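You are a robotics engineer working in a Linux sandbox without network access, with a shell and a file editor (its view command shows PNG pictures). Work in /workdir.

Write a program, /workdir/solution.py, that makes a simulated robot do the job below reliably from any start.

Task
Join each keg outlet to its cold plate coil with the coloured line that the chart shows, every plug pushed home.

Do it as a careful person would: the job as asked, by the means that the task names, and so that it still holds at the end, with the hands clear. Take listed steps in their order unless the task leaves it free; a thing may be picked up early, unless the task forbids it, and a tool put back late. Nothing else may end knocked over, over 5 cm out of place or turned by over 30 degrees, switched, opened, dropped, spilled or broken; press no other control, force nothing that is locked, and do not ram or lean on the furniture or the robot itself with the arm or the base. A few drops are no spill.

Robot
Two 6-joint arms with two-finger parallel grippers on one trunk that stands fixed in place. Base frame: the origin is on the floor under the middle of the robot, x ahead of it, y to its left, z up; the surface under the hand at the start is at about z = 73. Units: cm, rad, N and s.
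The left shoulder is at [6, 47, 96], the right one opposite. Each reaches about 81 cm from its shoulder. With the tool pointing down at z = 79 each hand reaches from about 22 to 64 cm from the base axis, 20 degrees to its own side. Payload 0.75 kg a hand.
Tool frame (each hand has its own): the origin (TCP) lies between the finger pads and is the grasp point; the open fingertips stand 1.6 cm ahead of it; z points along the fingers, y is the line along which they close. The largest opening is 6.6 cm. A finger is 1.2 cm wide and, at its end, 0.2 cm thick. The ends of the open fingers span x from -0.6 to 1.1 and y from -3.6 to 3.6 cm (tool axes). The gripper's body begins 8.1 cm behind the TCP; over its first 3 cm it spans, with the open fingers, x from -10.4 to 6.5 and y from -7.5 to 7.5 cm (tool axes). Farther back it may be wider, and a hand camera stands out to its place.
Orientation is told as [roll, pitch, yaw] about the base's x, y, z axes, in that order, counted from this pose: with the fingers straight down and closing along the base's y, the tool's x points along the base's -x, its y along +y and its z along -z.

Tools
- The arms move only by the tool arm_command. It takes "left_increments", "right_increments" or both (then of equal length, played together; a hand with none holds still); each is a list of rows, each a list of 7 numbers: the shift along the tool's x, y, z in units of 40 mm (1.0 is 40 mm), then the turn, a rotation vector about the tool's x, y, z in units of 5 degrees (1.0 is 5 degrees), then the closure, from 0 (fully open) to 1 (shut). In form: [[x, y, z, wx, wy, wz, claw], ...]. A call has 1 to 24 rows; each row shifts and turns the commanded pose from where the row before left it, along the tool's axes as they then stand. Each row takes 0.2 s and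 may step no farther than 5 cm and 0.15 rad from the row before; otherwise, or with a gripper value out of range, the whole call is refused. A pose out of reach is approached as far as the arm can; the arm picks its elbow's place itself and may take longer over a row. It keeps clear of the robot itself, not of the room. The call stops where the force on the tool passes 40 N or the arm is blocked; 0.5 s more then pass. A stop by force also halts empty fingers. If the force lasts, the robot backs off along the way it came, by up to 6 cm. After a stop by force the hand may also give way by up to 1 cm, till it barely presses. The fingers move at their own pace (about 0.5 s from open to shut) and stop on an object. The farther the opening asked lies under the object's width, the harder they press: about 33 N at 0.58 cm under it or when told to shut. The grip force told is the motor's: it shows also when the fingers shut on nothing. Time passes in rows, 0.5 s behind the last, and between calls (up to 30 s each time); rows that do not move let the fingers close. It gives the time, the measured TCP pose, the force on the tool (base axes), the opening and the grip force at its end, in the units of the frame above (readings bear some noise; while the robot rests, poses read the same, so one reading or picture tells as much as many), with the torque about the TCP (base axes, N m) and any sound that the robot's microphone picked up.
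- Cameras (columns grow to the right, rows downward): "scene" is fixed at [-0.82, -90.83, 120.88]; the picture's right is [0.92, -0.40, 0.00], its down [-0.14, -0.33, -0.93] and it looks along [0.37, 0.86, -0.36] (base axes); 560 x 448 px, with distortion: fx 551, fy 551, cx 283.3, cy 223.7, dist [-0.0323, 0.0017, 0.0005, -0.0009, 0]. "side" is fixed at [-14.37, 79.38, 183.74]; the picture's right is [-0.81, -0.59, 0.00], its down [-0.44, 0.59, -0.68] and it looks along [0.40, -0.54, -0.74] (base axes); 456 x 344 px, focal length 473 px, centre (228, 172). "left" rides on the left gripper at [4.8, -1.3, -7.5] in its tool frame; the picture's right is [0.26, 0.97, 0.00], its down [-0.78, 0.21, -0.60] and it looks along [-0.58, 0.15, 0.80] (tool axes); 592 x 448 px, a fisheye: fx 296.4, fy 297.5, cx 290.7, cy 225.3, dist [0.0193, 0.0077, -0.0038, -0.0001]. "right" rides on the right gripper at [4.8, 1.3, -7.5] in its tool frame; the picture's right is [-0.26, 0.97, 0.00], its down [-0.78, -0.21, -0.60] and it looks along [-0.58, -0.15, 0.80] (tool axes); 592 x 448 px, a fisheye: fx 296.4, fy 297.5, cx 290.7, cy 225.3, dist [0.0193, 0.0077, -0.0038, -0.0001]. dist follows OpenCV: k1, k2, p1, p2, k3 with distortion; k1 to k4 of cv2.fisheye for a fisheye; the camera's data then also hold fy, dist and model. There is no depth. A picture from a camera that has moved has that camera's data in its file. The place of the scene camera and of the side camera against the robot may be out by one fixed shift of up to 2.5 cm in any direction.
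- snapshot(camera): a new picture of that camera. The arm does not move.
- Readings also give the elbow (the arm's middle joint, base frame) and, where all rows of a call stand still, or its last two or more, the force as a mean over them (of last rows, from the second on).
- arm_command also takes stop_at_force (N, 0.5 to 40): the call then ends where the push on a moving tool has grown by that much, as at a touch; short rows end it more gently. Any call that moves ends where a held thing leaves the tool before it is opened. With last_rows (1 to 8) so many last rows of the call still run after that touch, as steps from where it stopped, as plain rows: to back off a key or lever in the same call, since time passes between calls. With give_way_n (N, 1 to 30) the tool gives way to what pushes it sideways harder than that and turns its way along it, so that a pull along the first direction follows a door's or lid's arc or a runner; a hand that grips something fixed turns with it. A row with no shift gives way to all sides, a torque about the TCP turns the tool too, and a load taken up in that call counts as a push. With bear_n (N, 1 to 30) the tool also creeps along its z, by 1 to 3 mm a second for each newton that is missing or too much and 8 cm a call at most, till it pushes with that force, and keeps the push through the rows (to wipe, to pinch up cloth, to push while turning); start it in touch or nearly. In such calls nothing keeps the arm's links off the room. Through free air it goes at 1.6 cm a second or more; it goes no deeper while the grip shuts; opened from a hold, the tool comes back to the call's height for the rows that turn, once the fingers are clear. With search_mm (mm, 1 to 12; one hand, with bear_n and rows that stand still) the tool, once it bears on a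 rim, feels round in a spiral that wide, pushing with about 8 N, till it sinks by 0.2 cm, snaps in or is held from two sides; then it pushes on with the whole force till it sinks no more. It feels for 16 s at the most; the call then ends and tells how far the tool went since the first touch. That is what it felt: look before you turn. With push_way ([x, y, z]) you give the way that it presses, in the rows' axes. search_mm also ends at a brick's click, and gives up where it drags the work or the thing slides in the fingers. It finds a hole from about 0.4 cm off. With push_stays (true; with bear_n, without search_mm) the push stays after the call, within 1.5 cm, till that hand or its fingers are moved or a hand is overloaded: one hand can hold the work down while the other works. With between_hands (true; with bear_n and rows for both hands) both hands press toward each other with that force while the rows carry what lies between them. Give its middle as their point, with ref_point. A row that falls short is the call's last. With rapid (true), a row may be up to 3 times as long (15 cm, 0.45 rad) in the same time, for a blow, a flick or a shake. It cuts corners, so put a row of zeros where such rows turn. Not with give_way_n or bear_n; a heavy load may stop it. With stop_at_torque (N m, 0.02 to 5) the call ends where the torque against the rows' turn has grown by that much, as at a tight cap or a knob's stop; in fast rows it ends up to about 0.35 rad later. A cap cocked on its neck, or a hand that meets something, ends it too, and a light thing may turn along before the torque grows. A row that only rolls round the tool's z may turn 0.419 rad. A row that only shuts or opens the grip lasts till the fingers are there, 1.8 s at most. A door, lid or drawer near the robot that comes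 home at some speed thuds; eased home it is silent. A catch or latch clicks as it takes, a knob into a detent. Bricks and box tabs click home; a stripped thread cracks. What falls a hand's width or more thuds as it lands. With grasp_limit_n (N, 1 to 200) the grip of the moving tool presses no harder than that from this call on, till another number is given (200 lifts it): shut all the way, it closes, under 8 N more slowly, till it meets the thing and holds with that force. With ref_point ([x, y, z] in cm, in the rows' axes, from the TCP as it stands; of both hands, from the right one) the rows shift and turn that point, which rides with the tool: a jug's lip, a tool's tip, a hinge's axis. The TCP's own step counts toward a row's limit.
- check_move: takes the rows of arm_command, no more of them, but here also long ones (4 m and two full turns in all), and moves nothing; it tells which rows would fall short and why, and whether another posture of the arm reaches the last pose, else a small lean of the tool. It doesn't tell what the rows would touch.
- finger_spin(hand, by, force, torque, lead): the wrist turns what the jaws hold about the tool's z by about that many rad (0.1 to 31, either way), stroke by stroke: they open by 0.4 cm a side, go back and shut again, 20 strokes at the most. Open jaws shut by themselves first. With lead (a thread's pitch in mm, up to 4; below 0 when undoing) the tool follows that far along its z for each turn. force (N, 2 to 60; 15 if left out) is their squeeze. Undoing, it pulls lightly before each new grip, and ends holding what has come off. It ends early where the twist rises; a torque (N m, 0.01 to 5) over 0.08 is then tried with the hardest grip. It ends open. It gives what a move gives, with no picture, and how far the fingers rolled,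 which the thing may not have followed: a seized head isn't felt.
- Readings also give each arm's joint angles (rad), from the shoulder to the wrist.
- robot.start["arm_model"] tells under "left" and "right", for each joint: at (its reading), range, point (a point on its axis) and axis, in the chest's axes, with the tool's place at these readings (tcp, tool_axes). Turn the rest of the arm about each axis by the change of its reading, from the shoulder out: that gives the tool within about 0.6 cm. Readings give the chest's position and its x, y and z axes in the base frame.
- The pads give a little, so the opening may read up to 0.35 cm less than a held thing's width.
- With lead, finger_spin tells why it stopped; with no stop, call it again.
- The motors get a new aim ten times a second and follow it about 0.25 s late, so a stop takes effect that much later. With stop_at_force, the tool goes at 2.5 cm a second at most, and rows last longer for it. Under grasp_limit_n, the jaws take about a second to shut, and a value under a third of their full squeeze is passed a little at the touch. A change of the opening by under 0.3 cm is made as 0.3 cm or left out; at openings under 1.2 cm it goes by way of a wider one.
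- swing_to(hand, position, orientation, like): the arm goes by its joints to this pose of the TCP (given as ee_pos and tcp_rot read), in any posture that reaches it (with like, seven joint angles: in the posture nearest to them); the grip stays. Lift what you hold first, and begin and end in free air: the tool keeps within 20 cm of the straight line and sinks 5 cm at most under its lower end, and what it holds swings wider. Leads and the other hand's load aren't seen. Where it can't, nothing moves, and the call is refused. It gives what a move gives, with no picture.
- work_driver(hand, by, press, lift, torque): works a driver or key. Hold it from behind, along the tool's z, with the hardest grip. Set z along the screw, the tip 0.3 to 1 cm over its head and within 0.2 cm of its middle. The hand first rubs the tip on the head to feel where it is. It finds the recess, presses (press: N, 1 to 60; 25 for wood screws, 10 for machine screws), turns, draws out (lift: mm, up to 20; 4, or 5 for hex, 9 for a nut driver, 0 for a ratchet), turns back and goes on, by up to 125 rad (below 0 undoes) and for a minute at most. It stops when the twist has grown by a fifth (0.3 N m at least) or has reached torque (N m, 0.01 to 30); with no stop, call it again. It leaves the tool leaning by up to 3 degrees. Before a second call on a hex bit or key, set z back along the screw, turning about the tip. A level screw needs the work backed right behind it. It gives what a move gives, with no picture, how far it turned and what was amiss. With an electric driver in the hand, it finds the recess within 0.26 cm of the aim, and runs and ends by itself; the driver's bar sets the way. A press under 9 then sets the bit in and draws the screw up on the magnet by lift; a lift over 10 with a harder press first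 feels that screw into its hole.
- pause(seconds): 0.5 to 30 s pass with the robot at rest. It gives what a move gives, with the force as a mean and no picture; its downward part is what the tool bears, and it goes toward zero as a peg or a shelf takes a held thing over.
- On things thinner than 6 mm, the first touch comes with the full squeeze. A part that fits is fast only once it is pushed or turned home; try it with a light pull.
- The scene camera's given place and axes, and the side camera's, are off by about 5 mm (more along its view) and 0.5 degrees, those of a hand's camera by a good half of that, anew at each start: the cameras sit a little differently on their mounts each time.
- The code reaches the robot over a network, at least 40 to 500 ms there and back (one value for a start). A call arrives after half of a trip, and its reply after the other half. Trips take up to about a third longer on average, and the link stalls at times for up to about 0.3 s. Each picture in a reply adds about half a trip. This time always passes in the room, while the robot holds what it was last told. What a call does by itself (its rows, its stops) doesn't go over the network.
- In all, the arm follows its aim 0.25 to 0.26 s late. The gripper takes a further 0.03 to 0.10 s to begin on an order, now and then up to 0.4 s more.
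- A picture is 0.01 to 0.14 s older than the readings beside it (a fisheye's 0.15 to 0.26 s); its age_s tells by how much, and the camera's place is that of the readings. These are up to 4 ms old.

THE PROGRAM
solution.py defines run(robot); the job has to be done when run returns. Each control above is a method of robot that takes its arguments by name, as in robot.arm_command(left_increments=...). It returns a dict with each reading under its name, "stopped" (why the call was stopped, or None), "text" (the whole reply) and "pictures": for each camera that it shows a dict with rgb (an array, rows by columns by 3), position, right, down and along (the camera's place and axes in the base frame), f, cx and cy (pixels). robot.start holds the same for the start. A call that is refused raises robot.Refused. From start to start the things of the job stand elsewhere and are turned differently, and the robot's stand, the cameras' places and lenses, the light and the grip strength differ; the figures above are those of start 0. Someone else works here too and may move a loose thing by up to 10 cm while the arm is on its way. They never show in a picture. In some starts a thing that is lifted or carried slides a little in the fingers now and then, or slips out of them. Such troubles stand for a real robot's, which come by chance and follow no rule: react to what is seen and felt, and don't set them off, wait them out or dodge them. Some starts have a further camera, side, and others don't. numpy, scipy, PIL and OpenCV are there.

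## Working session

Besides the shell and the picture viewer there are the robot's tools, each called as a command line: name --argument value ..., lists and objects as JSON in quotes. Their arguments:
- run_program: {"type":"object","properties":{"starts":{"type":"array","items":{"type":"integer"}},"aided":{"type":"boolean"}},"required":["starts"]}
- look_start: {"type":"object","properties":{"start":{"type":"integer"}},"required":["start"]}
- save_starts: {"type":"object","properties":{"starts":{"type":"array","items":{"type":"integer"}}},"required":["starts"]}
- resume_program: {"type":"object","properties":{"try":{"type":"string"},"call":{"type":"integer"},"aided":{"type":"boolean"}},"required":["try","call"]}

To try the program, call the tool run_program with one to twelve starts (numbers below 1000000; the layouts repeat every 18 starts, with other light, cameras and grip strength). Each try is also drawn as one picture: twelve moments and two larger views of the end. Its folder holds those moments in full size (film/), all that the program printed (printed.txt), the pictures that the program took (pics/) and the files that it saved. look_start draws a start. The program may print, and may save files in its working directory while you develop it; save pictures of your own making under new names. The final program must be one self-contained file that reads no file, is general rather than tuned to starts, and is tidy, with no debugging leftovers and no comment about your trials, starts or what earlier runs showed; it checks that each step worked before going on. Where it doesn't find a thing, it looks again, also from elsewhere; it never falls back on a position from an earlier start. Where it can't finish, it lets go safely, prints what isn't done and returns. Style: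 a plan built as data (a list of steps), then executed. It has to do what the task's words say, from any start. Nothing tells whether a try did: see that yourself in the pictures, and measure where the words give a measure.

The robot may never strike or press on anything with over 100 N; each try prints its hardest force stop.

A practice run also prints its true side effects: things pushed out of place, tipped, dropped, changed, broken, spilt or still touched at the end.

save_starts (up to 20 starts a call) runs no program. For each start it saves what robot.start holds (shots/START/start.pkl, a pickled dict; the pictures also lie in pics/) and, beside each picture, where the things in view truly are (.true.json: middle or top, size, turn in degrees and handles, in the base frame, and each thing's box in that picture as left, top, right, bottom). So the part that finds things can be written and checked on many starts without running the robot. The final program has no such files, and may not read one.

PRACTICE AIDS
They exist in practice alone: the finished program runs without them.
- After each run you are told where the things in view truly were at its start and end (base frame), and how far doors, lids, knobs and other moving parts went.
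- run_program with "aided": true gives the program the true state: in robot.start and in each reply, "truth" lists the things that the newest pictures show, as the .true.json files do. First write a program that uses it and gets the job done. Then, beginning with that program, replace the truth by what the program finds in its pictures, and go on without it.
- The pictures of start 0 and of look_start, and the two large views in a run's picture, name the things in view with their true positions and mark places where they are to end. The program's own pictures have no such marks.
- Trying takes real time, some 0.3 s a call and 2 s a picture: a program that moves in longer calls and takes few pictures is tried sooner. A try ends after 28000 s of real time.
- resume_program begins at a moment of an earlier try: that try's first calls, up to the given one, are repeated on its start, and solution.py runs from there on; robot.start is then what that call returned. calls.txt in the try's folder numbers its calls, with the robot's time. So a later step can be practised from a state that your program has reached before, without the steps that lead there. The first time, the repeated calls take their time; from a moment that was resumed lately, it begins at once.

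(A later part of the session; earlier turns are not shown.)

View /workdir/v/a.png

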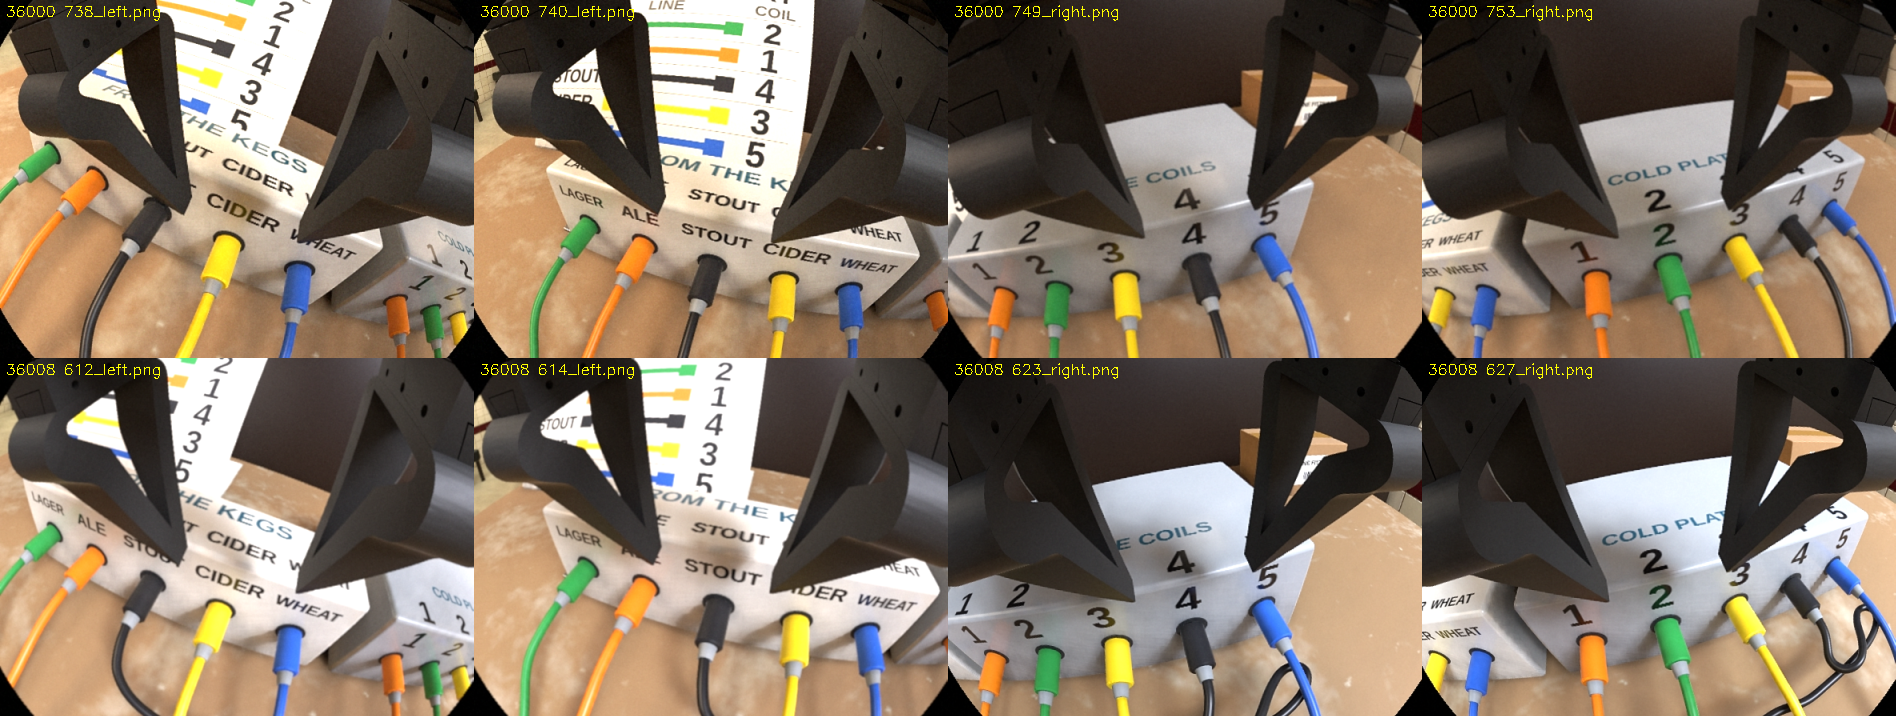

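View /workdir/runs/033_start36008/film.png

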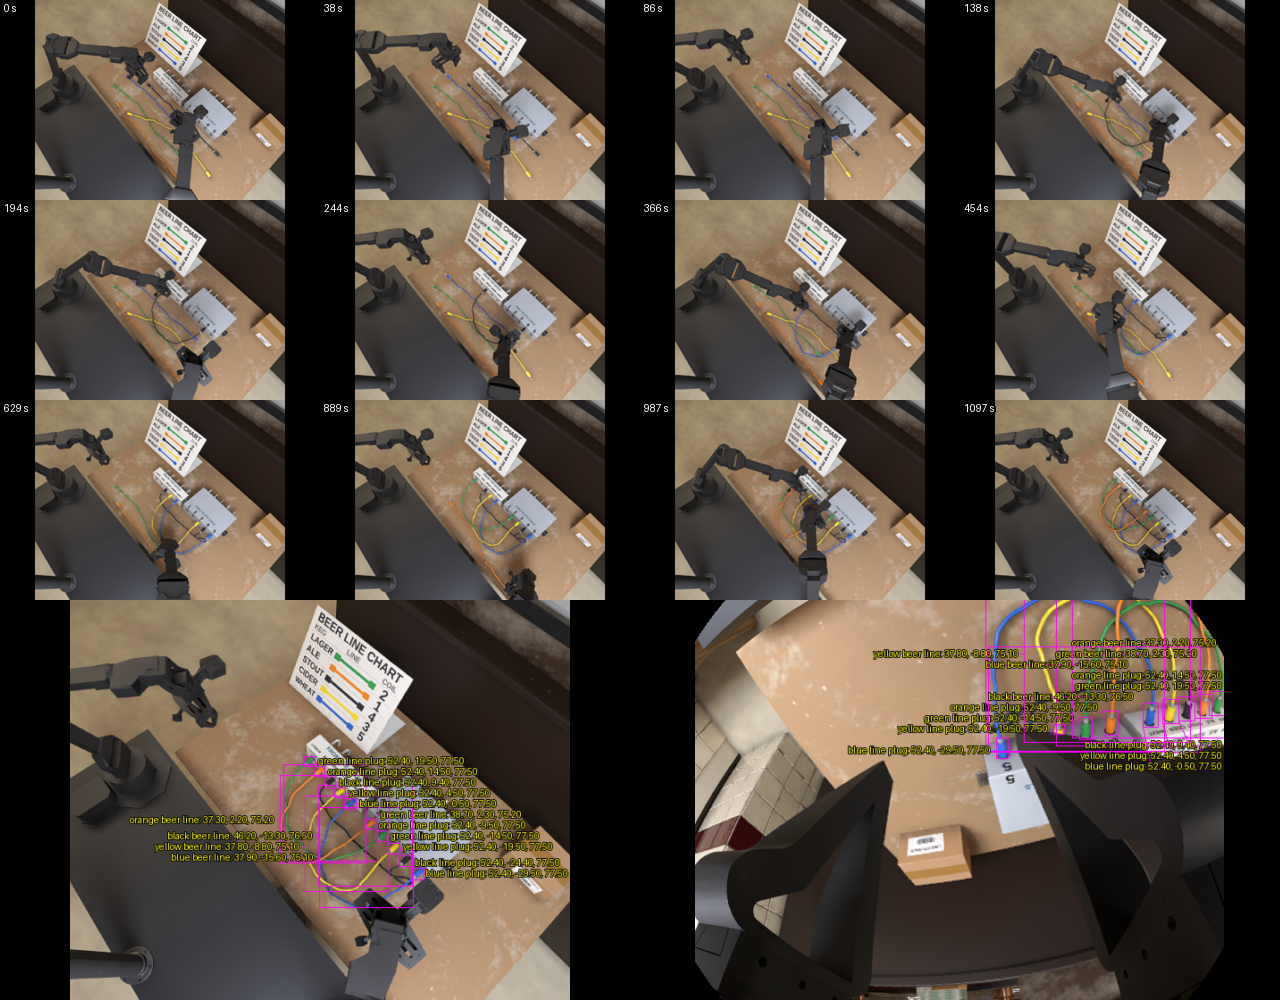

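run_program --starts '[36012,36013,36014,36015,36016,36017,412343,90211,654321,271828,314159,999983]'

```text
start 36012: the program ran to its end; ended at 1326 s after 732 calls; force stops 0; side effects: none; picture: runs/034_start36012/film.png
truly, at the start (base frame, cm): green beer line middle [46.7, 3.1, 73.4]; green line plug middle [46.9, 33.5, 73.8], turned 0.0 degrees; green line plug middle [46.5, -27.3, 73.8], turned 178.0 degrees; orange beer line middle [29.6, -10.8, 73.4]; orange line plug middle [34.2, 19.2, 73.8], turned 161.0 degrees; orange line plug middle [29.0, -41.1, 73.8], turned 180.0 degrees; black beer line middle [49.6, -10.7, 73.4]; black line plug middle [48.3, 19.7, 73.8], turned 8.0 degrees; black line plug middle [51.1, -41.0, 73.8], turned -180.0 degrees; yellow beer line middle [27.9, -0.7, 73.6]; yellow line plug middle [24.8, 29.5, 73.8], turned -168.0 degrees; yellow line plug middle [33.0, -30.6, 73.9], turned 0.0 degrees; blue beer line middle [42.1, -8.2, 73.4]; blue line plug middle [37.8, 21.9, 73.8], turned -172.0 degrees; blue line plug middle [46.5, -38.3, 73.8], turned -172.0 degrees
truly, at the end (base frame, cm): green beer line middle [38.8, 3.4, 75.3]; green line plug middle [52.4, 19.5, 77.5], turned -90.0 degrees; green line plug middle [52.4, -14.5, 77.5], turned -90.0 degrees; orange beer line middle [37.3, 2.3, 75.4]; orange line plug middle [52.4, 14.5, 77.5], turned 88.0 degrees; orange line plug middle [52.4, -9.5, 77.5], turned 130.0 degrees; black beer line middle [38.8, -7.6, 75.3]; black line plug middle [52.4, 9.5, 77.5], turned 90.0 degrees; black line plug middle [52.4, -24.5, 77.5], turned 90.0 degrees; yellow beer line middle [37.3, -6.8, 75.4]; yellow line plug middle [52.4, 4.5,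 77.5], turned -91.0 degrees; yellow line plug middle [52.4, -19.5, 77.5], turned 97.0 degrees; blue beer line middle [37.9, -15.4, 75.1]; blue line plug middle [52.4, -0.5, 77.5], turned -89.0 degrees; blue line plug middle [52.4, -29.5, 77.5], turned 131.0 degrees
Trouble with the black line: it slipped from the fingers.
Trouble with the blue line: there is no room for the fingers.
Trouble with the yellow line: there is no room for the fingers.
Trouble with the yellow line: it slipped from the fingers.
All ten plugs are home.

start 36013: the program ran to its end; ended at 1147 s after 634 calls; force stops 0; side effects: none; picture: runs/034_start36013/film.png
truly, at the start (base frame, cm): green beer line middle [40.0, -16.3, 73.6]; green line plug middle [23.3, 6.9, 73.8], turned 33.0 degrees; green line plug middle [45.8, -45.4, 73.8], turned -177.0 degrees; orange beer line middle [29.8, 4.6, 73.4]; orange line plug middle [33.5, 34.8, 73.8], turned 173.0 degrees; orange line plug middle [26.1, -25.5, 73.8], turned -6.0 degrees; black beer line middle [49.7, -13.2, 73.4]; black line plug middle [48.2, 17.0, 73.8], turned -173.0 degrees; black line plug middle [52.7, -43.1, 73.8], turned -167.0 degrees; yellow beer line middle [34.6, 8.0, 73.4]; yellow line plug middle [38.9, 38.1, 73.8], turned 171.0 degrees; yellow line plug middle [30.2, -22.0, 73.8], turned -6.0 degrees; blue beer line middle [41.1, 2.9, 73.4]; blue line plug middle [44.3, 33.1, 73.8], turned -4.0 degrees; blue line plug middle [37.1, -27.2, 73.8], turned 174.0 degrees
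truly, at the end (base frame, cm): green beer line middle [39.2, 0.5, 75.6]; green line plug middle [52.4, 19.5, 77.5], turned 82.0 degrees; green line plug middle [52.4, -14.5, 77.5], turned -91.0 degrees; orange beer line middle [37.4, 1.5, 75.6]; orange line plug middle [52.4, 14.5, 77.5], turned 93.0 degrees; orange line plug middle [52.4, -9.5, 77.5], turned -89.0 degrees; black beer line middle [38.8, -7.6, 74.8]; black line plug middle [52.4, 9.5, 77.5], turned 86.0 degrees; black line plug middle [52.4, -24.5, 77.5], turned 92.0 degrees; yellow beer line middle [37.4, -7.5, 75.7]; yellow line plug middle [52.4, 4.5, 77.5], turned 91.0 degrees; yellow line plug middle [52.4, -19.5, 77.5], turned 90.0 degrees; blue beer line middle [39.0, -12.1, 75.3]; blue line plug middle [52.4, -0.5, 77.5], turned -89.0 degrees; blue line plug middle [52.4, -29.5, 77.5], turned -103.0 degrees
Trouble with the black line: something lies under the fingers.
Trouble with the green line: it slipped from the fingers.
Trouble with the green line: it slipped from the fingers.
Trouble with the orange line: the fingers closed to 2.1 cm.
All ten plugs are home.

start 36014: the program ran to its end; ended at 1358 s after 673 calls; force stops 0; side effects: none; picture: runs/034_start36014/film.png
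truly, at the start (base frame, cm): green beer line middle [34.2, 6.1, 73.4]; green line plug middle [34.7, 36.5, 73.8], turned 14.0 degrees; green line plug middle [32.6, -24.2, 73.8], turned 177.0 degrees; orange beer line middle [29.3, -16.9, 73.4]; orange line plug middle [25.6, 13.3, 73.8], turned -173.0 degrees; orange line plug middle [33.0, -47.0, 73.8], turned 7.0 degrees; black beer line middle [46.7, 4.0, 73.4]; black line plug middle [45.7, 34.4, 73.8], turned 2.0 degrees; black line plug middle [47.7, -26.3, 73.8], turned -178.0 degrees; yellow beer line middle [31.1, 5.1, 73.5]; yellow line plug middle [28.1, 35.2, 73.8], turned 176.0 degrees; yellow line plug middle [37.4, -24.6, 73.8], turned 11.0 degrees; blue beer line middle [39.4, 2.4, 73.4]; blue line plug middle [38.3, 32.8, 73.8], turned -178.0 degrees; blue line plug middle [40.6, -28.0, 73.8], turned -178.0 degrees
truly, at the end (base frame, cm): green beer line middle [38.6, 2.1, 75.3]; green line plug middle [52.4, 19.5, 77.5], turned -89.0 degrees; green line plug middle [52.4, -14.5, 77.5], turned -90.0 degrees; orange beer line middle [37.4, 2.3, 75.3]; orange line plug middle [52.4, 14.5, 77.5], turned -89.0 degrees; orange line plug middle [52.4, -9.5, 77.5], turned -92.0 degrees; black beer line middle [38.8, -7.8, 75.0]; black line plug middle [52.4, 9.5, 77.5], turned -88.0 degrees; black line plug middle [52.4, -24.5, 77.5], turned 91.0 degrees; yellow beer line middle [37.4, -8.1, 75.2]; yellow line plug middle [52.4, 4.5, 77.5], turned -82.0 degrees; yellow line plug middle [52.4, -19.5, 77.5], turned -89.0 degrees; blue beer line middle [38.0, -14.8, 75.1]; blue line plug middle [52.4, -0.5, 77.5], turned -90.0 degrees; blue line plug middle [52.4, -29.5, 77.5], turned -98.0 degrees
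Trouble with the blue line: it slipped from the fingers.
All ten plugs are home.

start 36015: the program ran to its end; ended at 1218 s after 560 calls; force stops 0; side effects: none; picture: runs/034_start36015/film.png
truly, at the start (base frame, cm): green beer line middle [42.2, -7.4, 73.5]; green line plug middle [45.3, 22.9, 73.9], turned -89.0 degrees; green line plug middle [41.6, -37.7, 73.8], turned -180.0 degrees; orange beer line middle [24.6, 3.5, 73.4]; orange line plug middle [24.1, 33.9, 73.8], turned -179.0 degrees; orange line plug middle [25.1, -26.9, 73.8], turned 1.0 degrees; black beer line middle [46.8, -0.6, 73.4]; black line plug middle [41.7, 29.4, 73.8], turned 9.0 degrees; black line plug middle [52.3, -30.5, 73.8], turned -175.0 degrees; yellow beer line middle [31.4, 2.1, 73.4]; yellow line plug middle [32.1, 32.5, 73.8], turned 179.0 degrees; yellow line plug middle [30.8, -28.3, 73.8], turned -1.0 degrees; blue beer line middle [50.8, 11.2, 73.5]; blue line plug middle [46.6, 41.1, 73.9], turned -58.0 degrees; blue line plug middle [48.6, -18.8, 73.9], turned -138.0 degrees
truly, at the end (base frame, cm): green beer line middle [38.6, 12.3, 75.6]; green line plug middle [52.4, 29.5, 77.5], turned -91.0 degrees; green line plug middle [52.4, -4.5, 77.5], turned -83.0 degrees; orange beer line middle [37.3, 11.4, 75.7]; orange line plug middle [52.4, 24.5, 77.5], turned 88.0 degrees; orange line plug middle [52.4, 0.5, 77.5], turned -92.0 degrees; black beer line middle [39.2, 1.0, 75.8]; black line plug middle [52.4, 19.5, 77.5], turned -84.0 degrees; black line plug middle [52.4, -14.5, 77.5], turned 90.0 degrees; yellow beer line middle [37.3, 2.5, 75.5]; yellow line plug middle [52.4, 14.5, 77.5], turned 93.0 degrees; yellow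 line plug middle [52.4, -9.5, 77.5], turned -111.0 degrees; blue beer line middle [38.9, -2.8, 75.6]; blue line plug middle [52.4, 9.5, 77.5], turned 89.0 degrees; blue line plug middle [52.4, -19.5, 77.5], turned 90.0 degrees
Trouble with the black line: it slipped from the fingers.
All ten plugs are home.

start 36016: the program ran to its end; ended at 1061 s after 594 calls; force stops 0; side effects: none; picture: runs/034_start36016/film.png
truly, at the start (base frame, cm): green beer line middle [40.6, 4.1, 73.4]; green line plug middle [45.4, 33.7, 73.8], turned 179.0 degrees; green line plug middle [36.0, -25.6, 73.8], turned -180.0 degrees; orange beer line middle [33.3, -15.7, 73.5]; orange line plug middle [25.8, 13.7, 73.8], turned 14.0 degrees; orange line plug middle [38.4, -45.7, 73.8], turned -172.0 degrees; black beer line middle [39.6, -4.8, 73.6]; black line plug middle [34.9, 25.2, 73.8], turned 5.0 degrees; black line plug middle [45.6, -34.6, 73.8], turned -170.0 degrees; yellow beer line middle [29.7, -0.4, 73.4]; yellow line plug middle [26.0, 29.2, 73.8], turned -162.0 degrees; yellow line plug middle [31.7, -30.4, 73.8], turned -169.0 degrees; blue beer line middle [46.9, -12.0, 73.4]; blue line plug middle [46.2, 18.4, 73.8], turned 5.0 degrees; blue line plug middle [47.7, -42.4, 73.8], turned -179.0 degrees
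truly, at the end (base frame, cm): green beer line middle [38.9, 2.4, 75.1]; green line plug middle [52.4, 19.5, 77.5], turned -87.0 degrees; green line plug middle [52.4, -14.5, 77.5], turned -94.0 degrees; orange beer line middle [37.4, 1.6, 75.3]; orange line plug middle [52.4, 14.5, 77.5], turned 93.0 degrees; orange line plug middle [52.4, -9.5, 77.5], turned 89.0 degrees; black beer line middle [38.6, -7.3, 75.1]; black line plug middle [52.4, 9.5, 77.5], turned 87.0 degrees; black line plug middle [52.4, -24.5, 77.5], turned -102.0 degrees; yellow beer line middle [37.3, -8.3, 75.5]; yellow line plug middle [52.4, 4.5, 77.5], turned -87.0 degrees; yellow line plug middle [52.4, -19.5, 77.5], turned 90.0 degrees; blue beer line middle [38.0, -15.6, 75.2]; blue line plug middle [52.4, -0.5, 77.5], turned -89.0 degrees; blue line plug middle [52.4, -29.5, 77.5], turned 90.0 degrees
All ten plugs are home.

start 36017: the program ran to its end; ended at 1211 s after 582 calls; force stops 0; side effects: none; picture: runs/034_start36017/film.png
truly, at the start (base frame, cm): green beer line middle [44.0, -13.8, 73.4]; green line plug middle [47.8, 16.4, 73.8], turned -7.0 degrees; green line plug middle [40.2, -44.0, 73.8], turned 173.0 degrees; orange beer line middle [26.5, -10.9, 73.5]; orange line plug middle [25.4, 19.2, 73.8], turned 10.0 degrees; orange line plug middle [26.7, -41.1, 73.8], turned -173.0 degrees; black beer line middle [50.5, 0.3, 73.4]; black line plug middle [51.0, 30.7, 73.8], turned -1.0 degrees; black line plug middle [50.0, -30.1, 73.8], turned 179.0 degrees; yellow beer line middle [28.1, 4.2, 73.5]; yellow line plug middle [26.2, 34.5, 73.8], turned 8.0 degrees; yellow line plug middle [30.3, -25.9, 73.8], turned -169.0 degrees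; blue beer line middle [34.8, 4.9, 73.4]; blue line plug middle [33.1, 35.3, 73.8], turned -176.0 degrees; blue line plug middle [36.5, -25.4, 73.8], turned -177.0 degrees
truly, at the end (base frame, cm): green beer line middle [38.7, 2.3, 75.1]; green line plug middle [52.4, 19.5, 77.5], turned -86.0 degrees; green line plug middle [52.4, -14.5, 77.5], turned -97.0 degrees; orange beer line middle [37.7, -0.1, 75.6]; orange line plug middle [52.4, 14.5, 77.5], turned -89.0 degrees; orange line plug middle [52.4, -9.5, 77.5], turned -91.0 degrees; black beer line middle [38.7, -7.7, 75.0]; black line plug middle [52.4, 9.5, 77.5], turned -93.0 degrees; black line plug middle [52.4, -24.5, 77.5], turned -91.0 degrees; yellow beer line middle [37.6, -5.4, 75.5]; yellow line plug middle [52.4, 4.5, 77.5], turned -89.0 degrees; yellow line plug middle [52.4, -19.5, 77.5], turned -91.0 degrees; blue beer line middle [37.9, -15.2, 75.2]; blue line plug middle [52.4, -0.5, 77.5], turned -89.0 degrees; blue line plug middle [52.4, -29.5, 77.5], turned -111.0 degrees
Trouble with the black line: it slipped from the fingers.
All ten plugs are home.

start 412343: the program ran to its end; ended at 1195 s after 631 calls; force stops 0; side effects: none; picture: runs/034_start412343/film.png
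truly, at the start (base frame, cm): green beer line middle [44.0, -13.8, 73.4]; green line plug middle [47.8, 16.4, 73.8], turned -7.0 degrees; green line plug middle [40.2, -44.0, 73.8], turned 173.0 degrees; orange beer line middle [26.5, -10.9, 73.5]; orange line plug middle [25.4, 19.2, 73.8], turned 10.0 degrees; orange line plug middle [26.7, -41.1, 73.8], turned -173.0 degrees; black beer line middle [50.5, 0.3, 73.4]; black line plug middle [51.0, 30.7, 73.8], turned -1.0 degrees; black line plug middle [50.0, -30.1, 73.8], turned 179.0 degrees; yellow beer line middle [28.1, 4.2, 73.5]; yellow line plug middle [26.2, 34.5, 73.8], turned 8.0 degrees; yellow line plug middle [30.3, -25.9, 73.8], turned -169.0 degrees; blue beer line middle [34.8, 4.9, 73.4]; blue line plug middle [33.1, 35.3, 73.8], turned -176.0 degrees; blue line plug middle [36.5, -25.4, 73.8], turned -177.0 degrees
truly, at the end (base frame, cm): green beer line middle [38.7, 2.1, 75.1]; green line plug middle [52.4, 19.5, 77.5], turned 82.0 degrees; green line plug middle [52.4, -14.5, 77.5], turned -90.0 degrees; orange beer line middle [37.6, 0.1, 75.6]; orange line plug middle [52.4, 14.5, 77.5], turned -89.0 degrees; orange line plug middle [52.4, -9.5, 77.5], turned -91.0 degrees; black beer line middle [38.7, -7.7, 75.0]; black line plug middle [52.4, 9.5, 77.5], turned -90.0 degrees; black line plug middle [52.4, -24.5, 77.5], turned -155.0 degrees; yellow beer line middle [37.8, -4.9, 75.9]; yellow line plug middle [52.4, 4.5, 77.5], turned -90.0 degrees; yellow line plug middle [52.4, -19.5, 77.5], turned -90.0 degrees; blue beer line middle [37.9, -15.3, 75.2]; blue line plug middle [52.4, -0.5, 77.5], turned -89.0 degrees; blue line plug middle [52.4, -29.5, 77.5], turned -116.0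 degrees
All ten plugs are home.

start 90211: the program ran to its end; ended at 1233 s after 640 calls; force stops 0; side effects: none; picture: runs/034_start90211/film.png
truly, at the start (base frame, cm): green beer line middle [40.0, -16.3, 73.6]; green line plug middle [23.3, 6.9, 73.8], turned 33.0 degrees; green line plug middle [45.8, -45.4, 73.8], turned -177.0 degrees; orange beer line middle [29.8, 4.6, 73.4]; orange line plug middle [33.5, 34.8, 73.8], turned 173.0 degrees; orange line plug middle [26.1, -25.5, 73.8], turned -6.0 degrees; black beer line middle [49.7, -13.2, 73.4]; black line plug middle [48.2, 17.0, 73.8], turned -173.0 degrees; black line plug middle [52.7, -43.1, 73.8], turned -167.0 degrees; yellow beer line middle [34.6, 8.0, 73.4]; yellow line plug middle [38.9, 38.1, 73.8], turned 171.0 degrees; yellow line plug middle [30.2, -22.0, 73.8], turned -6.0 degrees; blue beer line middle [41.1, 2.9, 73.4]; blue line plug middle [44.3, 33.1, 73.8], turned -4.0 degrees; blue line plug middle [37.1, -27.2, 73.8], turned 174.0 degrees
truly, at the end (base frame, cm): green beer line middle [39.2, 0.8, 75.6]; green line plug middle [52.4, 19.5, 77.5], turned -90.0 degrees; green line plug middle [52.4, -14.5, 77.5], turned -90.0 degrees; orange beer line middle [37.3, 2.6, 75.3]; orange line plug middle [52.4, 14.5, 77.5], turned 44.0 degrees; orange line plug middle [52.4, -9.5, 77.5], turned 92.0 degrees; black beer line middle [38.8, -7.5, 74.9]; black line plug middle [52.4, 9.5, 77.5], turned -79.0 degrees; black line plug middle [52.4, -24.5, 77.5], turned -92.0 degrees; yellow beer line middle [37.4, -7.7, 75.2]; yellow line plug middle [52.4, 4.5, 77.5], turned -89.0 degrees; yellow line plug middle [52.4, -19.5, 77.5], turned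 -104.0 degrees; blue beer line middle [38.9, -13.7, 75.1]; blue line plug middle [52.4, -0.5, 77.5], turned -89.0 degrees; blue line plug middle [52.4, -29.5, 77.5], turned -94.0 degrees
All ten plugs are home.

start 654321: the program ran to its end; ended at 989 s after 554 calls; force stops 0; side effects: none; picture: runs/034_start654321/film.png
truly, at the start (base frame, cm): green beer line middle [34.6, -8.4, 73.5]; green line plug middle [35.7, 21.8, 73.8], turned -1.0 degrees; green line plug middle [33.6, -38.7, 73.8], turned 179.0 degrees; orange beer line middle [26.4, -3.8, 73.4]; orange line plug middle [26.8, 26.6, 73.8], turned 179.0 degrees; orange line plug middle [26.0, -34.2, 73.8], turned 0.0 degrees; black beer line middle [35.0, 4.8, 73.7]; black line plug middle [33.0, 35.1, 73.8], turned -178.0 degrees; black line plug middle [39.0, -25.2, 73.8], turned 12.0 degrees; yellow beer line middle [30.8, -8.8, 73.4]; yellow line plug middle [31.3, 21.6, 73.8], turned 179.0 degrees; yellow line plug middle [30.3, -39.2, 73.8], turned -1.0 degrees; blue beer line middle [42.5, -7.8, 73.4]; blue line plug middle [46.1, 22.4, 73.8], turned 173.0 degrees; blue line plug middle [38.9, -38.0, 73.8], turned 173.0 degrees; line chart middle [76.0, 16.7, 86.3], turned -92.0 degrees
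truly, at the end (base frame, cm): green beer line middle [39.1, 0.7, 75.6]; green line plug middle [52.4, 19.5, 77.5], turned -90.0 degrees; green line plug middle [52.4, -14.5, 77.5], turned -90.0 degrees; orange beer line middle [37.3, 2.2, 75.4]; orange line plug middle [52.4, 14.5, 77.5], turned 73.0 degrees; orange line plug middle [52.4, -9.5, 77.5], turned 97.0 degrees; black beer line middle [39.0, -6.8, 74.9]; black line plug middle [52.4, 9.5, 77.5], turned 88.0 degrees; black line plug middle [52.4, -24.5, 77.5], turned 90.0 degrees; yellow beer line middle [37.4, -7.8, 75.2]; yellow line plug middle [52.4, 4.5, 77.5], turned -87.0 degrees; yellow line plug middle [52.4, -19.5, 77.5], turned -94.0 degrees; blue beer line middle [38.6, -14.7, 75.4]; blue line plug middle [52.4, -0.5, 77.5], turned -89.0 degrees; blue line plug middle [52.4, -29.5, 77.5], turned -88.0 degrees
Trouble with the blue line: it slipped from the fingers.
All ten plugs are home.

start 271828: the program ran to its end; ended at 1053 s after 615 calls; force stops 0; side effects: none; picture: runs/034_start271828/film.png
truly, at the start (base frame, cm): green beer line middle [38.5, -15.3, 73.4]; green line plug middle [35.6, 15.0, 73.8], turned 5.0 degrees; green line plug middle [42.2, -45.5, 73.8], turned -177.0 degrees; orange beer line middle [24.4, -2.2, 73.4]; orange line plug middle [24.7, 28.2, 73.8], turned 179.0 degrees; orange line plug middle [24.1, -32.6, 73.8], turned 0.0 degrees; black beer line middle [39.3, 4.9, 73.4]; black line plug middle [36.0, 35.2, 73.8], turned 9.0 degrees; black line plug middle [41.8, -25.4, 73.8], turned 17.0 degrees; yellow beer line middle [31.4, -14.3, 73.4]; yellow line plug middle [27.8, 15.9, 73.8], turned -174.0 degrees; yellow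 line plug middle [34.9, -44.5, 73.8], turned 7.0 degrees; blue beer line middle [47.8, -13.4, 73.4]; blue line plug middle [49.7, 17.0, 73.8], turned 177.0 degrees; blue line plug middle [45.9, -43.7, 73.8], turned 176.0 degrees; line chart middle [77.0, 30.9, 86.3], turned -95.0 degrees
truly, at the end (base frame, cm): green beer line middle [38.7, 2.1, 75.2]; green line plug middle [52.4, 19.5, 77.5], turned -77.0 degrees; green line plug middle [52.4, -14.5, 77.5], turned -120.0 degrees; orange beer line middle [37.4, 2.3, 75.3]; orange line plug middle [52.4, 14.5, 77.5], turned 94.0 degrees; orange line plug middle [52.4, -9.5, 77.5], turned -91.0 degrees; black beer line middle [38.7, -7.9, 75.1]; black line plug middle [52.4, 9.5, 77.5], turned -91.0 degrees; black line plug middle [52.4, -24.5, 77.5], turned -91.0 degrees; yellow beer line middle [37.4, -7.7, 75.3]; yellow line plug middle [52.4, 4.5, 77.5], turned -86.0 degrees; yellow line plug middle [52.4, -19.5, 77.5], turned -79.0 degrees; blue beer line middle [38.1, -15.0, 75.2]; blue line plug middle [52.4, -0.5, 77.5], turned -89.0 degrees; blue line plug middle [52.4, -29.5, 77.5], turned 91.0 degrees
All ten plugs are home.

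start 314159: the program ran to its end; ended at 1568 s after 750 calls; force stops 0; side effects: none; picture: runs/034_start314159/film.png
truly, at the start (base frame, cm): green beer line middle [35.7, -7.2, 73.4]; green line plug middle [35.8, 23.2, 73.8], turned 0.0 degrees; green line plug middle [35.6, -37.6, 73.8], turned 180.0 degrees; orange beer line middle [24.6, -3.9, 73.4]; orange line plug middle [25.3, 26.5, 73.8], turned 178.0 degrees; orange line plug middle [23.9, -34.2, 73.8], turned -1.0 degrees; black beer line middle [47.9, -1.8, 73.6]; black line plug middle [49.4, 28.3, 73.8], turned 0.0 degrees; black line plug middle [51.6, -31.1, 73.8], turned -160.0 degrees; yellow beer line middle [28.7, 6.9, 73.4]; yellow line plug middle [29.5, 37.3, 73.8], turned 178.0 degrees; yellow line plug middle [28.0, -23.5, 73.8], turned -1.0 degrees; blue beer line middle [47.2, -9.9, 73.8]; blue line plug middle [51.9, 20.0, 73.8], turned 167.0 degrees; blue line plug middle [47.9, -40.0, 73.8], turned 8.0 degrees; line chart middle [78.3, 19.2, 86.3], turned -90.0 degrees
truly, at the end (base frame, cm): green beer line middle [38.8, 2.1, 75.1]; green line plug middle [52.4, 19.5, 77.5], turned 88.0 degrees; green line plug middle [52.4, -14.5, 77.5], turned -89.0 degrees; orange beer line middle [37.4, 2.3, 75.3]; orange line plug middle [52.4, 14.5, 77.5], turned 90.0 degrees; orange line plug middle [52.4, -9.5, 77.5], turned 87.0 degrees; black beer line middle [40.1, -5.0, 75.2]; black line plug middle [52.4, 9.5, 77.5], turned 89.0 degrees; black line plug middle [52.4, -24.5, 77.5], turned 94.0 degrees; yellow beer line middle [37.3, -7.7, 75.4]; yellow line plug middle [52.4, 4.5, 77.5], turned -85.0 degrees; yellow line plug middle [52.4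, -19.5, 77.5], turned 88.0 degrees; blue beer line middle [42.8, -15.8, 77.8]; blue line plug middle [52.4, -0.5, 77.5], turned 92.0 degrees; blue line plug middle [52.3, -29.5, 77.5], turned 87.0 degrees
Trouble with the blue line: there is no room for the fingers.
Trouble with the black line: the line has caught on something.
Trouble with the green line: it slipped from the fingers.
All ten plugs are home.

start 999983: the program ran to its end; ended at 857 s after 493 calls; force stops 0; side effects: none; picture: runs/034_start999983/film.png
truly, at the start (base frame, cm): green beer line middle [30.5, 8.9, 73.5]; green line plug middle [29.8, 39.1, 73.8], turned 5.0 degrees; green line plug middle [33.1, -21.1, 73.8], turned -169.0 degrees; orange beer line middle [27.1, -7.9, 73.4]; orange line plug middle [26.2, 22.6, 73.8], turned -179.0 degrees; orange line plug middle [27.9, -38.2, 73.8], turned 2.0 degrees; black beer line middle [46.0, -8.3, 73.4]; black line plug middle [47.4, 22.0, 73.8], turned -3.0 degrees; black line plug middle [44.7, -38.7, 73.8], turned 177.0 degrees; yellow beer line middle [29.6, 3.0, 73.5]; yellow line plug middle [28.7, 33.5, 73.8], turned 179.0 degrees; yellow line plug middle [31.2, -27.3, 73.8], turned 2.0 degrees; blue beer line middle [42.9, 3.8, 73.5]; blue line plug middle [38.2, 33.9, 73.8], turned 8.0 degrees; blue line plug middle [50.2, -25.6, 73.8], turned -113.0 degrees
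truly, at the end (base frame, cm): green beer line middle [38.8, 6.2, 75.4]; green line plug middle [52.4, 24.5, 77.5], turned -88.0 degrees; green line plug middle [52.4, -9.5, 77.5], turned -91.0 degrees; orange beer line middle [37.3, 7.5, 75.5]; orange line plug middle [52.4, 19.5, 77.5], turned -91.0 degrees; orange line plug middle [52.4, -4.5, 77.5], turned -89.0 degrees; black beer line middle [38.9, -2.7, 75.0]; black line plug middle [52.4, 14.5, 77.5], turned 89.0 degrees; black line plug middle [52.4, -19.5, 77.5], turned -90.0 degrees; yellow beer line middle [38.2, -0.1, 75.8]; yellow line plug middle [52.4, 9.6, 77.5], turned 91.0 degrees; yellow line plug middle [52.4, -14.5, 77.5], turned -92.0 degrees; blue beer line middle [38.0, -10.0, 75.0]; blue line plug middle [52.4, 4.5, 77.5], turned -90.0 degrees; blue line plug middle [52.4, -24.5, 77.5], turned -95.0 degrees
All ten plugs are home.
```

```bash
cd /workdir; python - <<'E'
import cv2,numpy as np,glob
ims=[]
for run in ('030_start5002','034_start314159','034_start271828','034_start654321'):
    f=sorted(glob.glob(f'/workdir/runs/{run}/pics/*.png'))[-5]
    im=cv2.imread(f)[::-1,::-1].copy(); im=np.clip(im*1.25,0,255).astype(np.uint8)
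    cx,cy=305,330
    im=cv2.resize(im[cy-60:cy+60,cx-50:cx+50],None,fx=4,fy=4,interpolation=cv2.INTER_CUBIC)
    cv2.putText(im,run[9:]+' '+f.split('/')[-1],(5,16),0,0.5,(0,255,255),1); ims.append(im)
cv2.imwrite('/workdir/v/a.png',np.hstack(ims))
ims=[]
for run in sorted(glob.glob('/workdir/runs/03[34]_*')):
    f=sorted(glob.glob(run+'/film/*.png'))[-1]; im=cv2.resize(cv2.imread(f),(330,264),interpolation=cv2.INTER_AREA)
    cv2.putText(im,run.split('start')[1],(5,16),0,0.5,(0,255,255),1); ims.append(im)
cv2.imwrite('/workdir/v/b.png',np.vstack([np.hstack(ims[i:i+6]) for i in range(0,24,6)]))
E
cat runs/03[34]_*/printed.txt | sed 's/.*line: //' | sort | uniq -c; grep -l slipped runs/03[34]_*/printed.txt | wc -l; cmp solution.py final_033.py && cmp solution.py runs/034_start999983/solution.py && echo same
```

```text
     24 All ten plugs are home.
     14 it slipped from the fingers.
      1 something lies under the fingers.
      1 the fingers closed to 2.1 cm.
      1 the fingers closed to 2.2 cm.
      1 the line has caught on something.
      1 the plug is not where it was seen.
      8 there is no room for the fingers.
10
same
```

View /workdir/v/a.png

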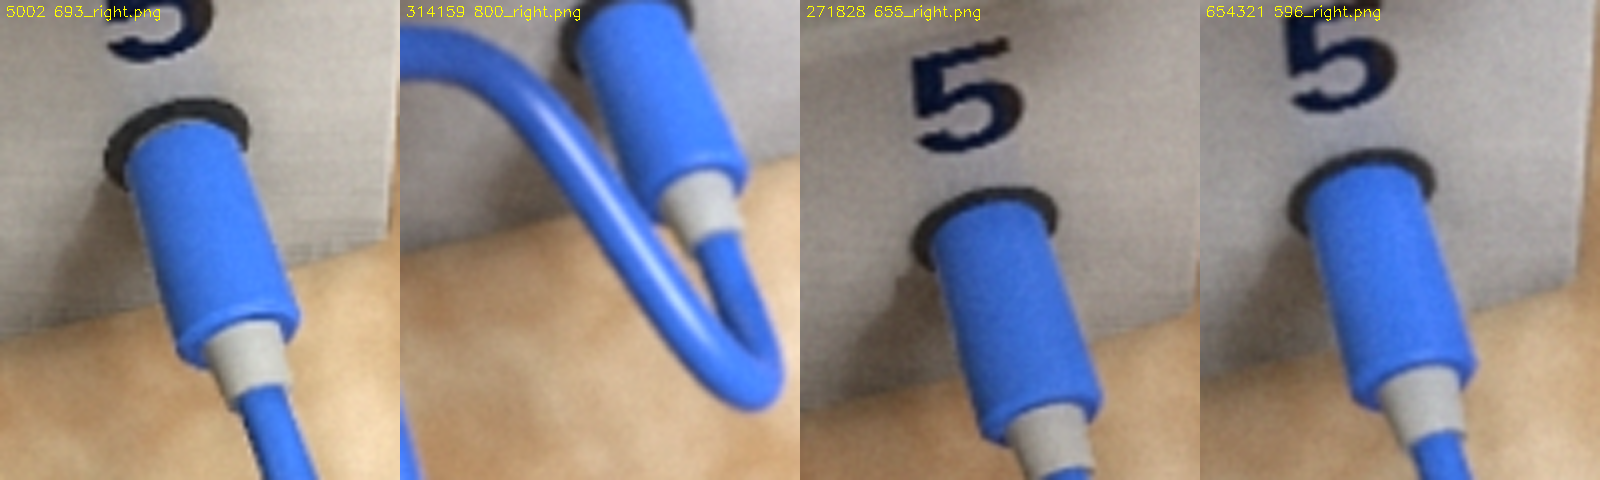

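View /workdir/v/b.png

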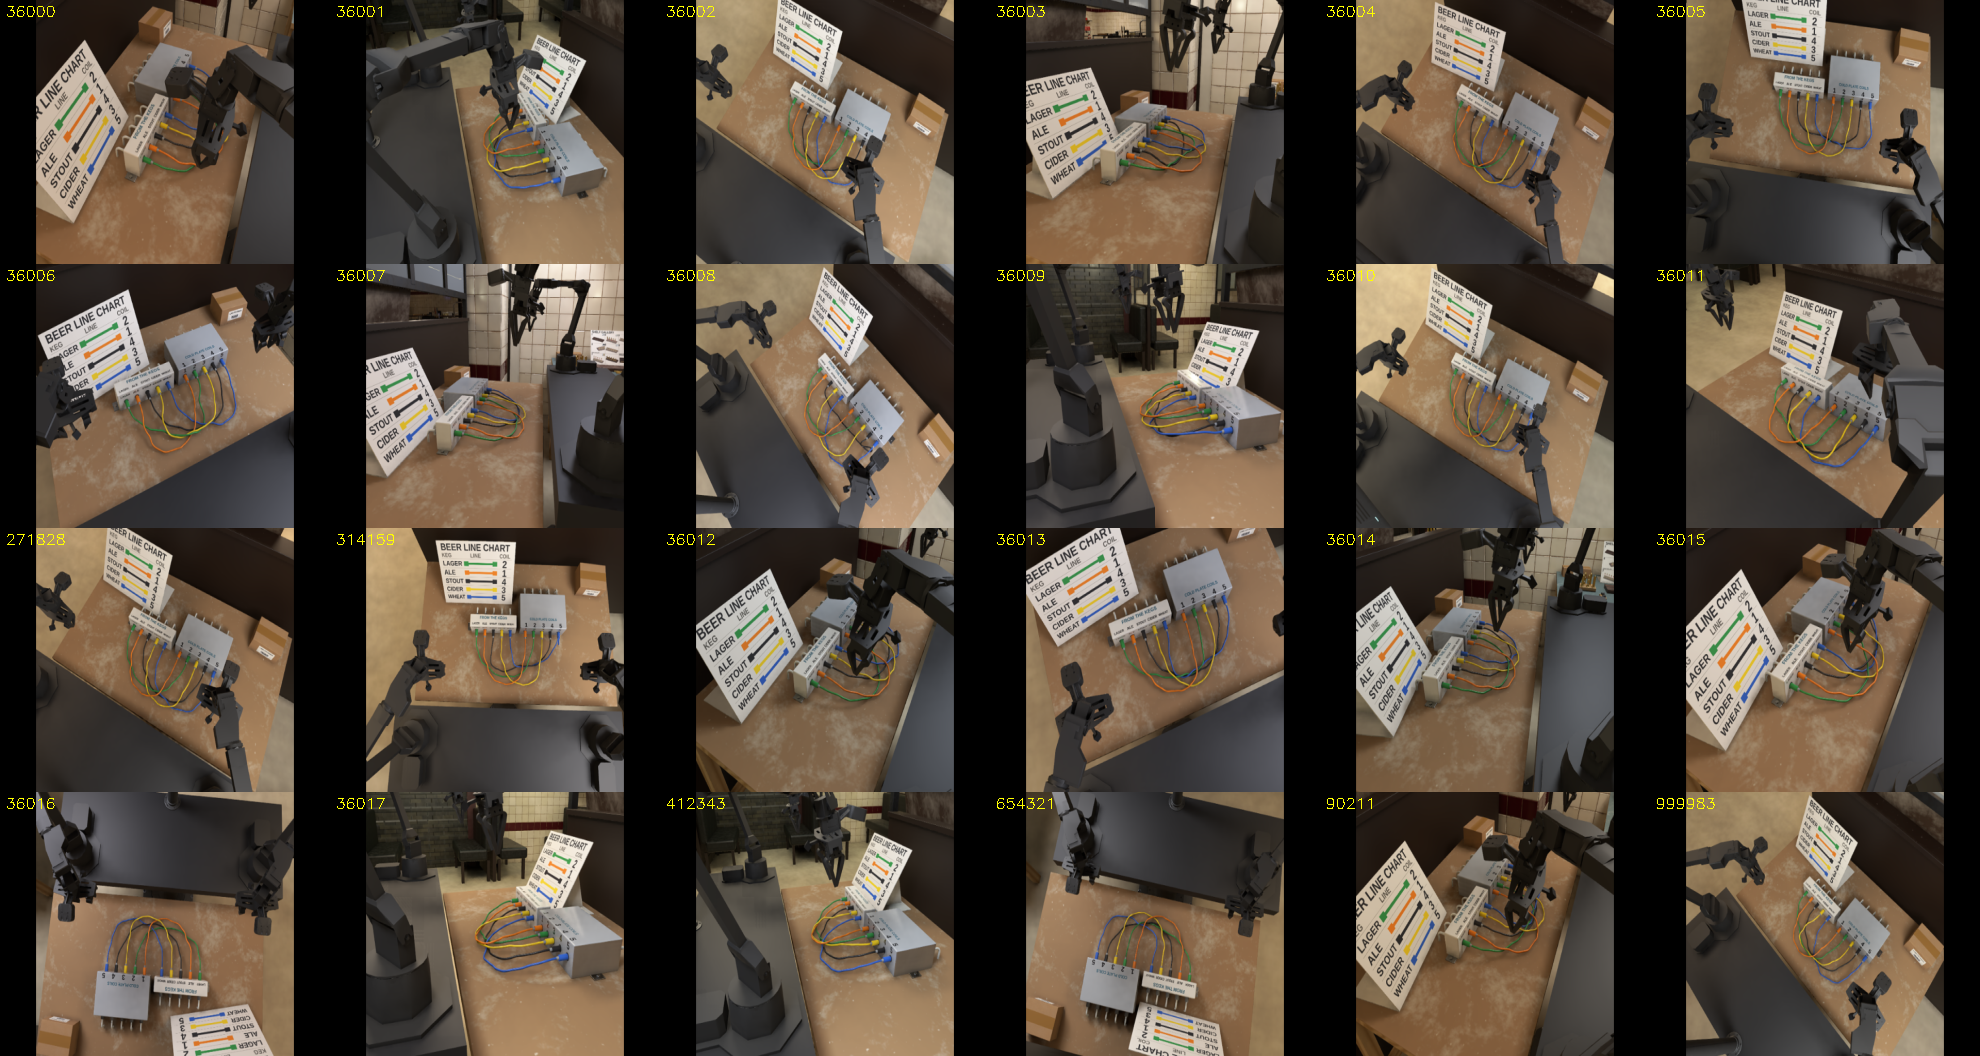

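```bash
cd /workdir; ls runs/034_start314159/pics/*.png | tail -13 | xargs -n1 basename | tr '\n' ' '; python - <<'E'
import cv2,numpy as np,glob
ims=[]
fs=sorted(glob.glob('/workdir/runs/034_start314159/pics/*.png'))
for f,(cx,cy) in zip(fs[-5:-2],[(310,300),(400,325),(465,295)]):
    im=cv2.imread(f)[::-1,::-1].copy(); im=np.clip(im*1.25,0,255).astype(np.uint8)
    im=cv2.resize(im[cy-60:cy+60,cx-55:cx+55],None,fx=4.5,fy=4.5,interpolation=cv2.INTER_CUBIC)
    cv2.putText(im,f.split('/')[-1],(5,16),0,0.5,(0,255,255),1); ims.append(im)
cv2.imwrite('/workdir/v/a.png',np.hstack(ims))
E
```

```text
760_right.png 784_right.png 787_left.png 789_left.png 791_left.png 793_left.png 795_left.png 798_right.png 800_right.png 802_right.png 804_right.png 806_right.png 808_right.png 
```

View /workdir/v/a.png

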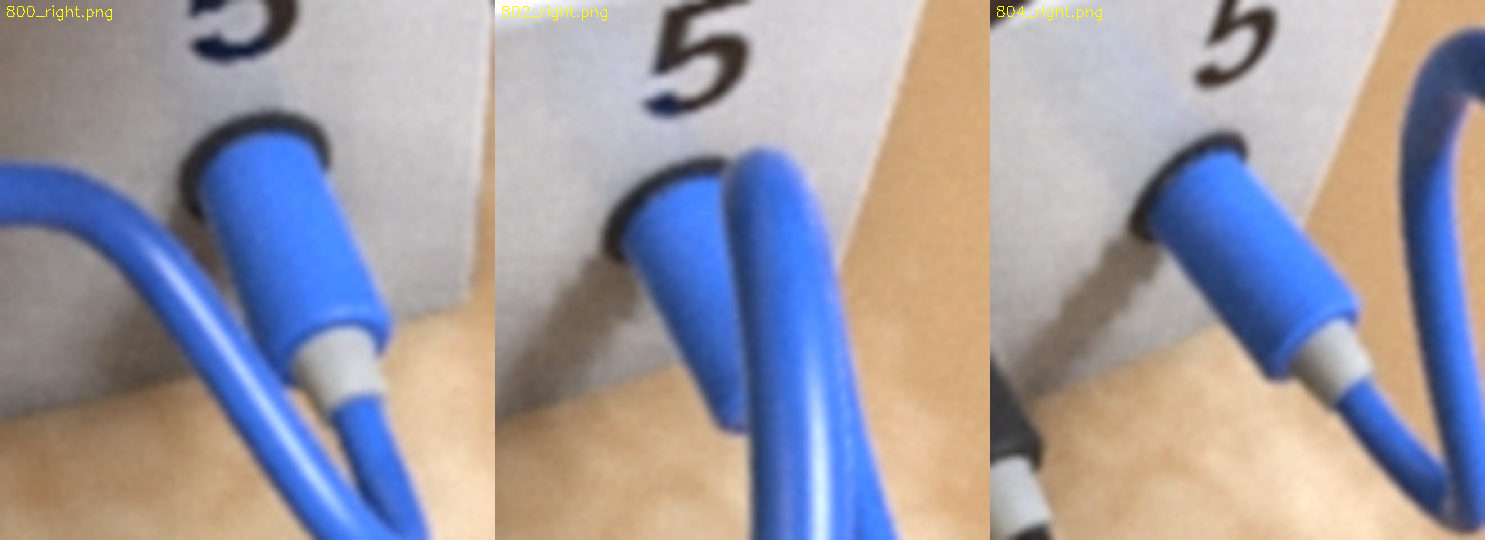

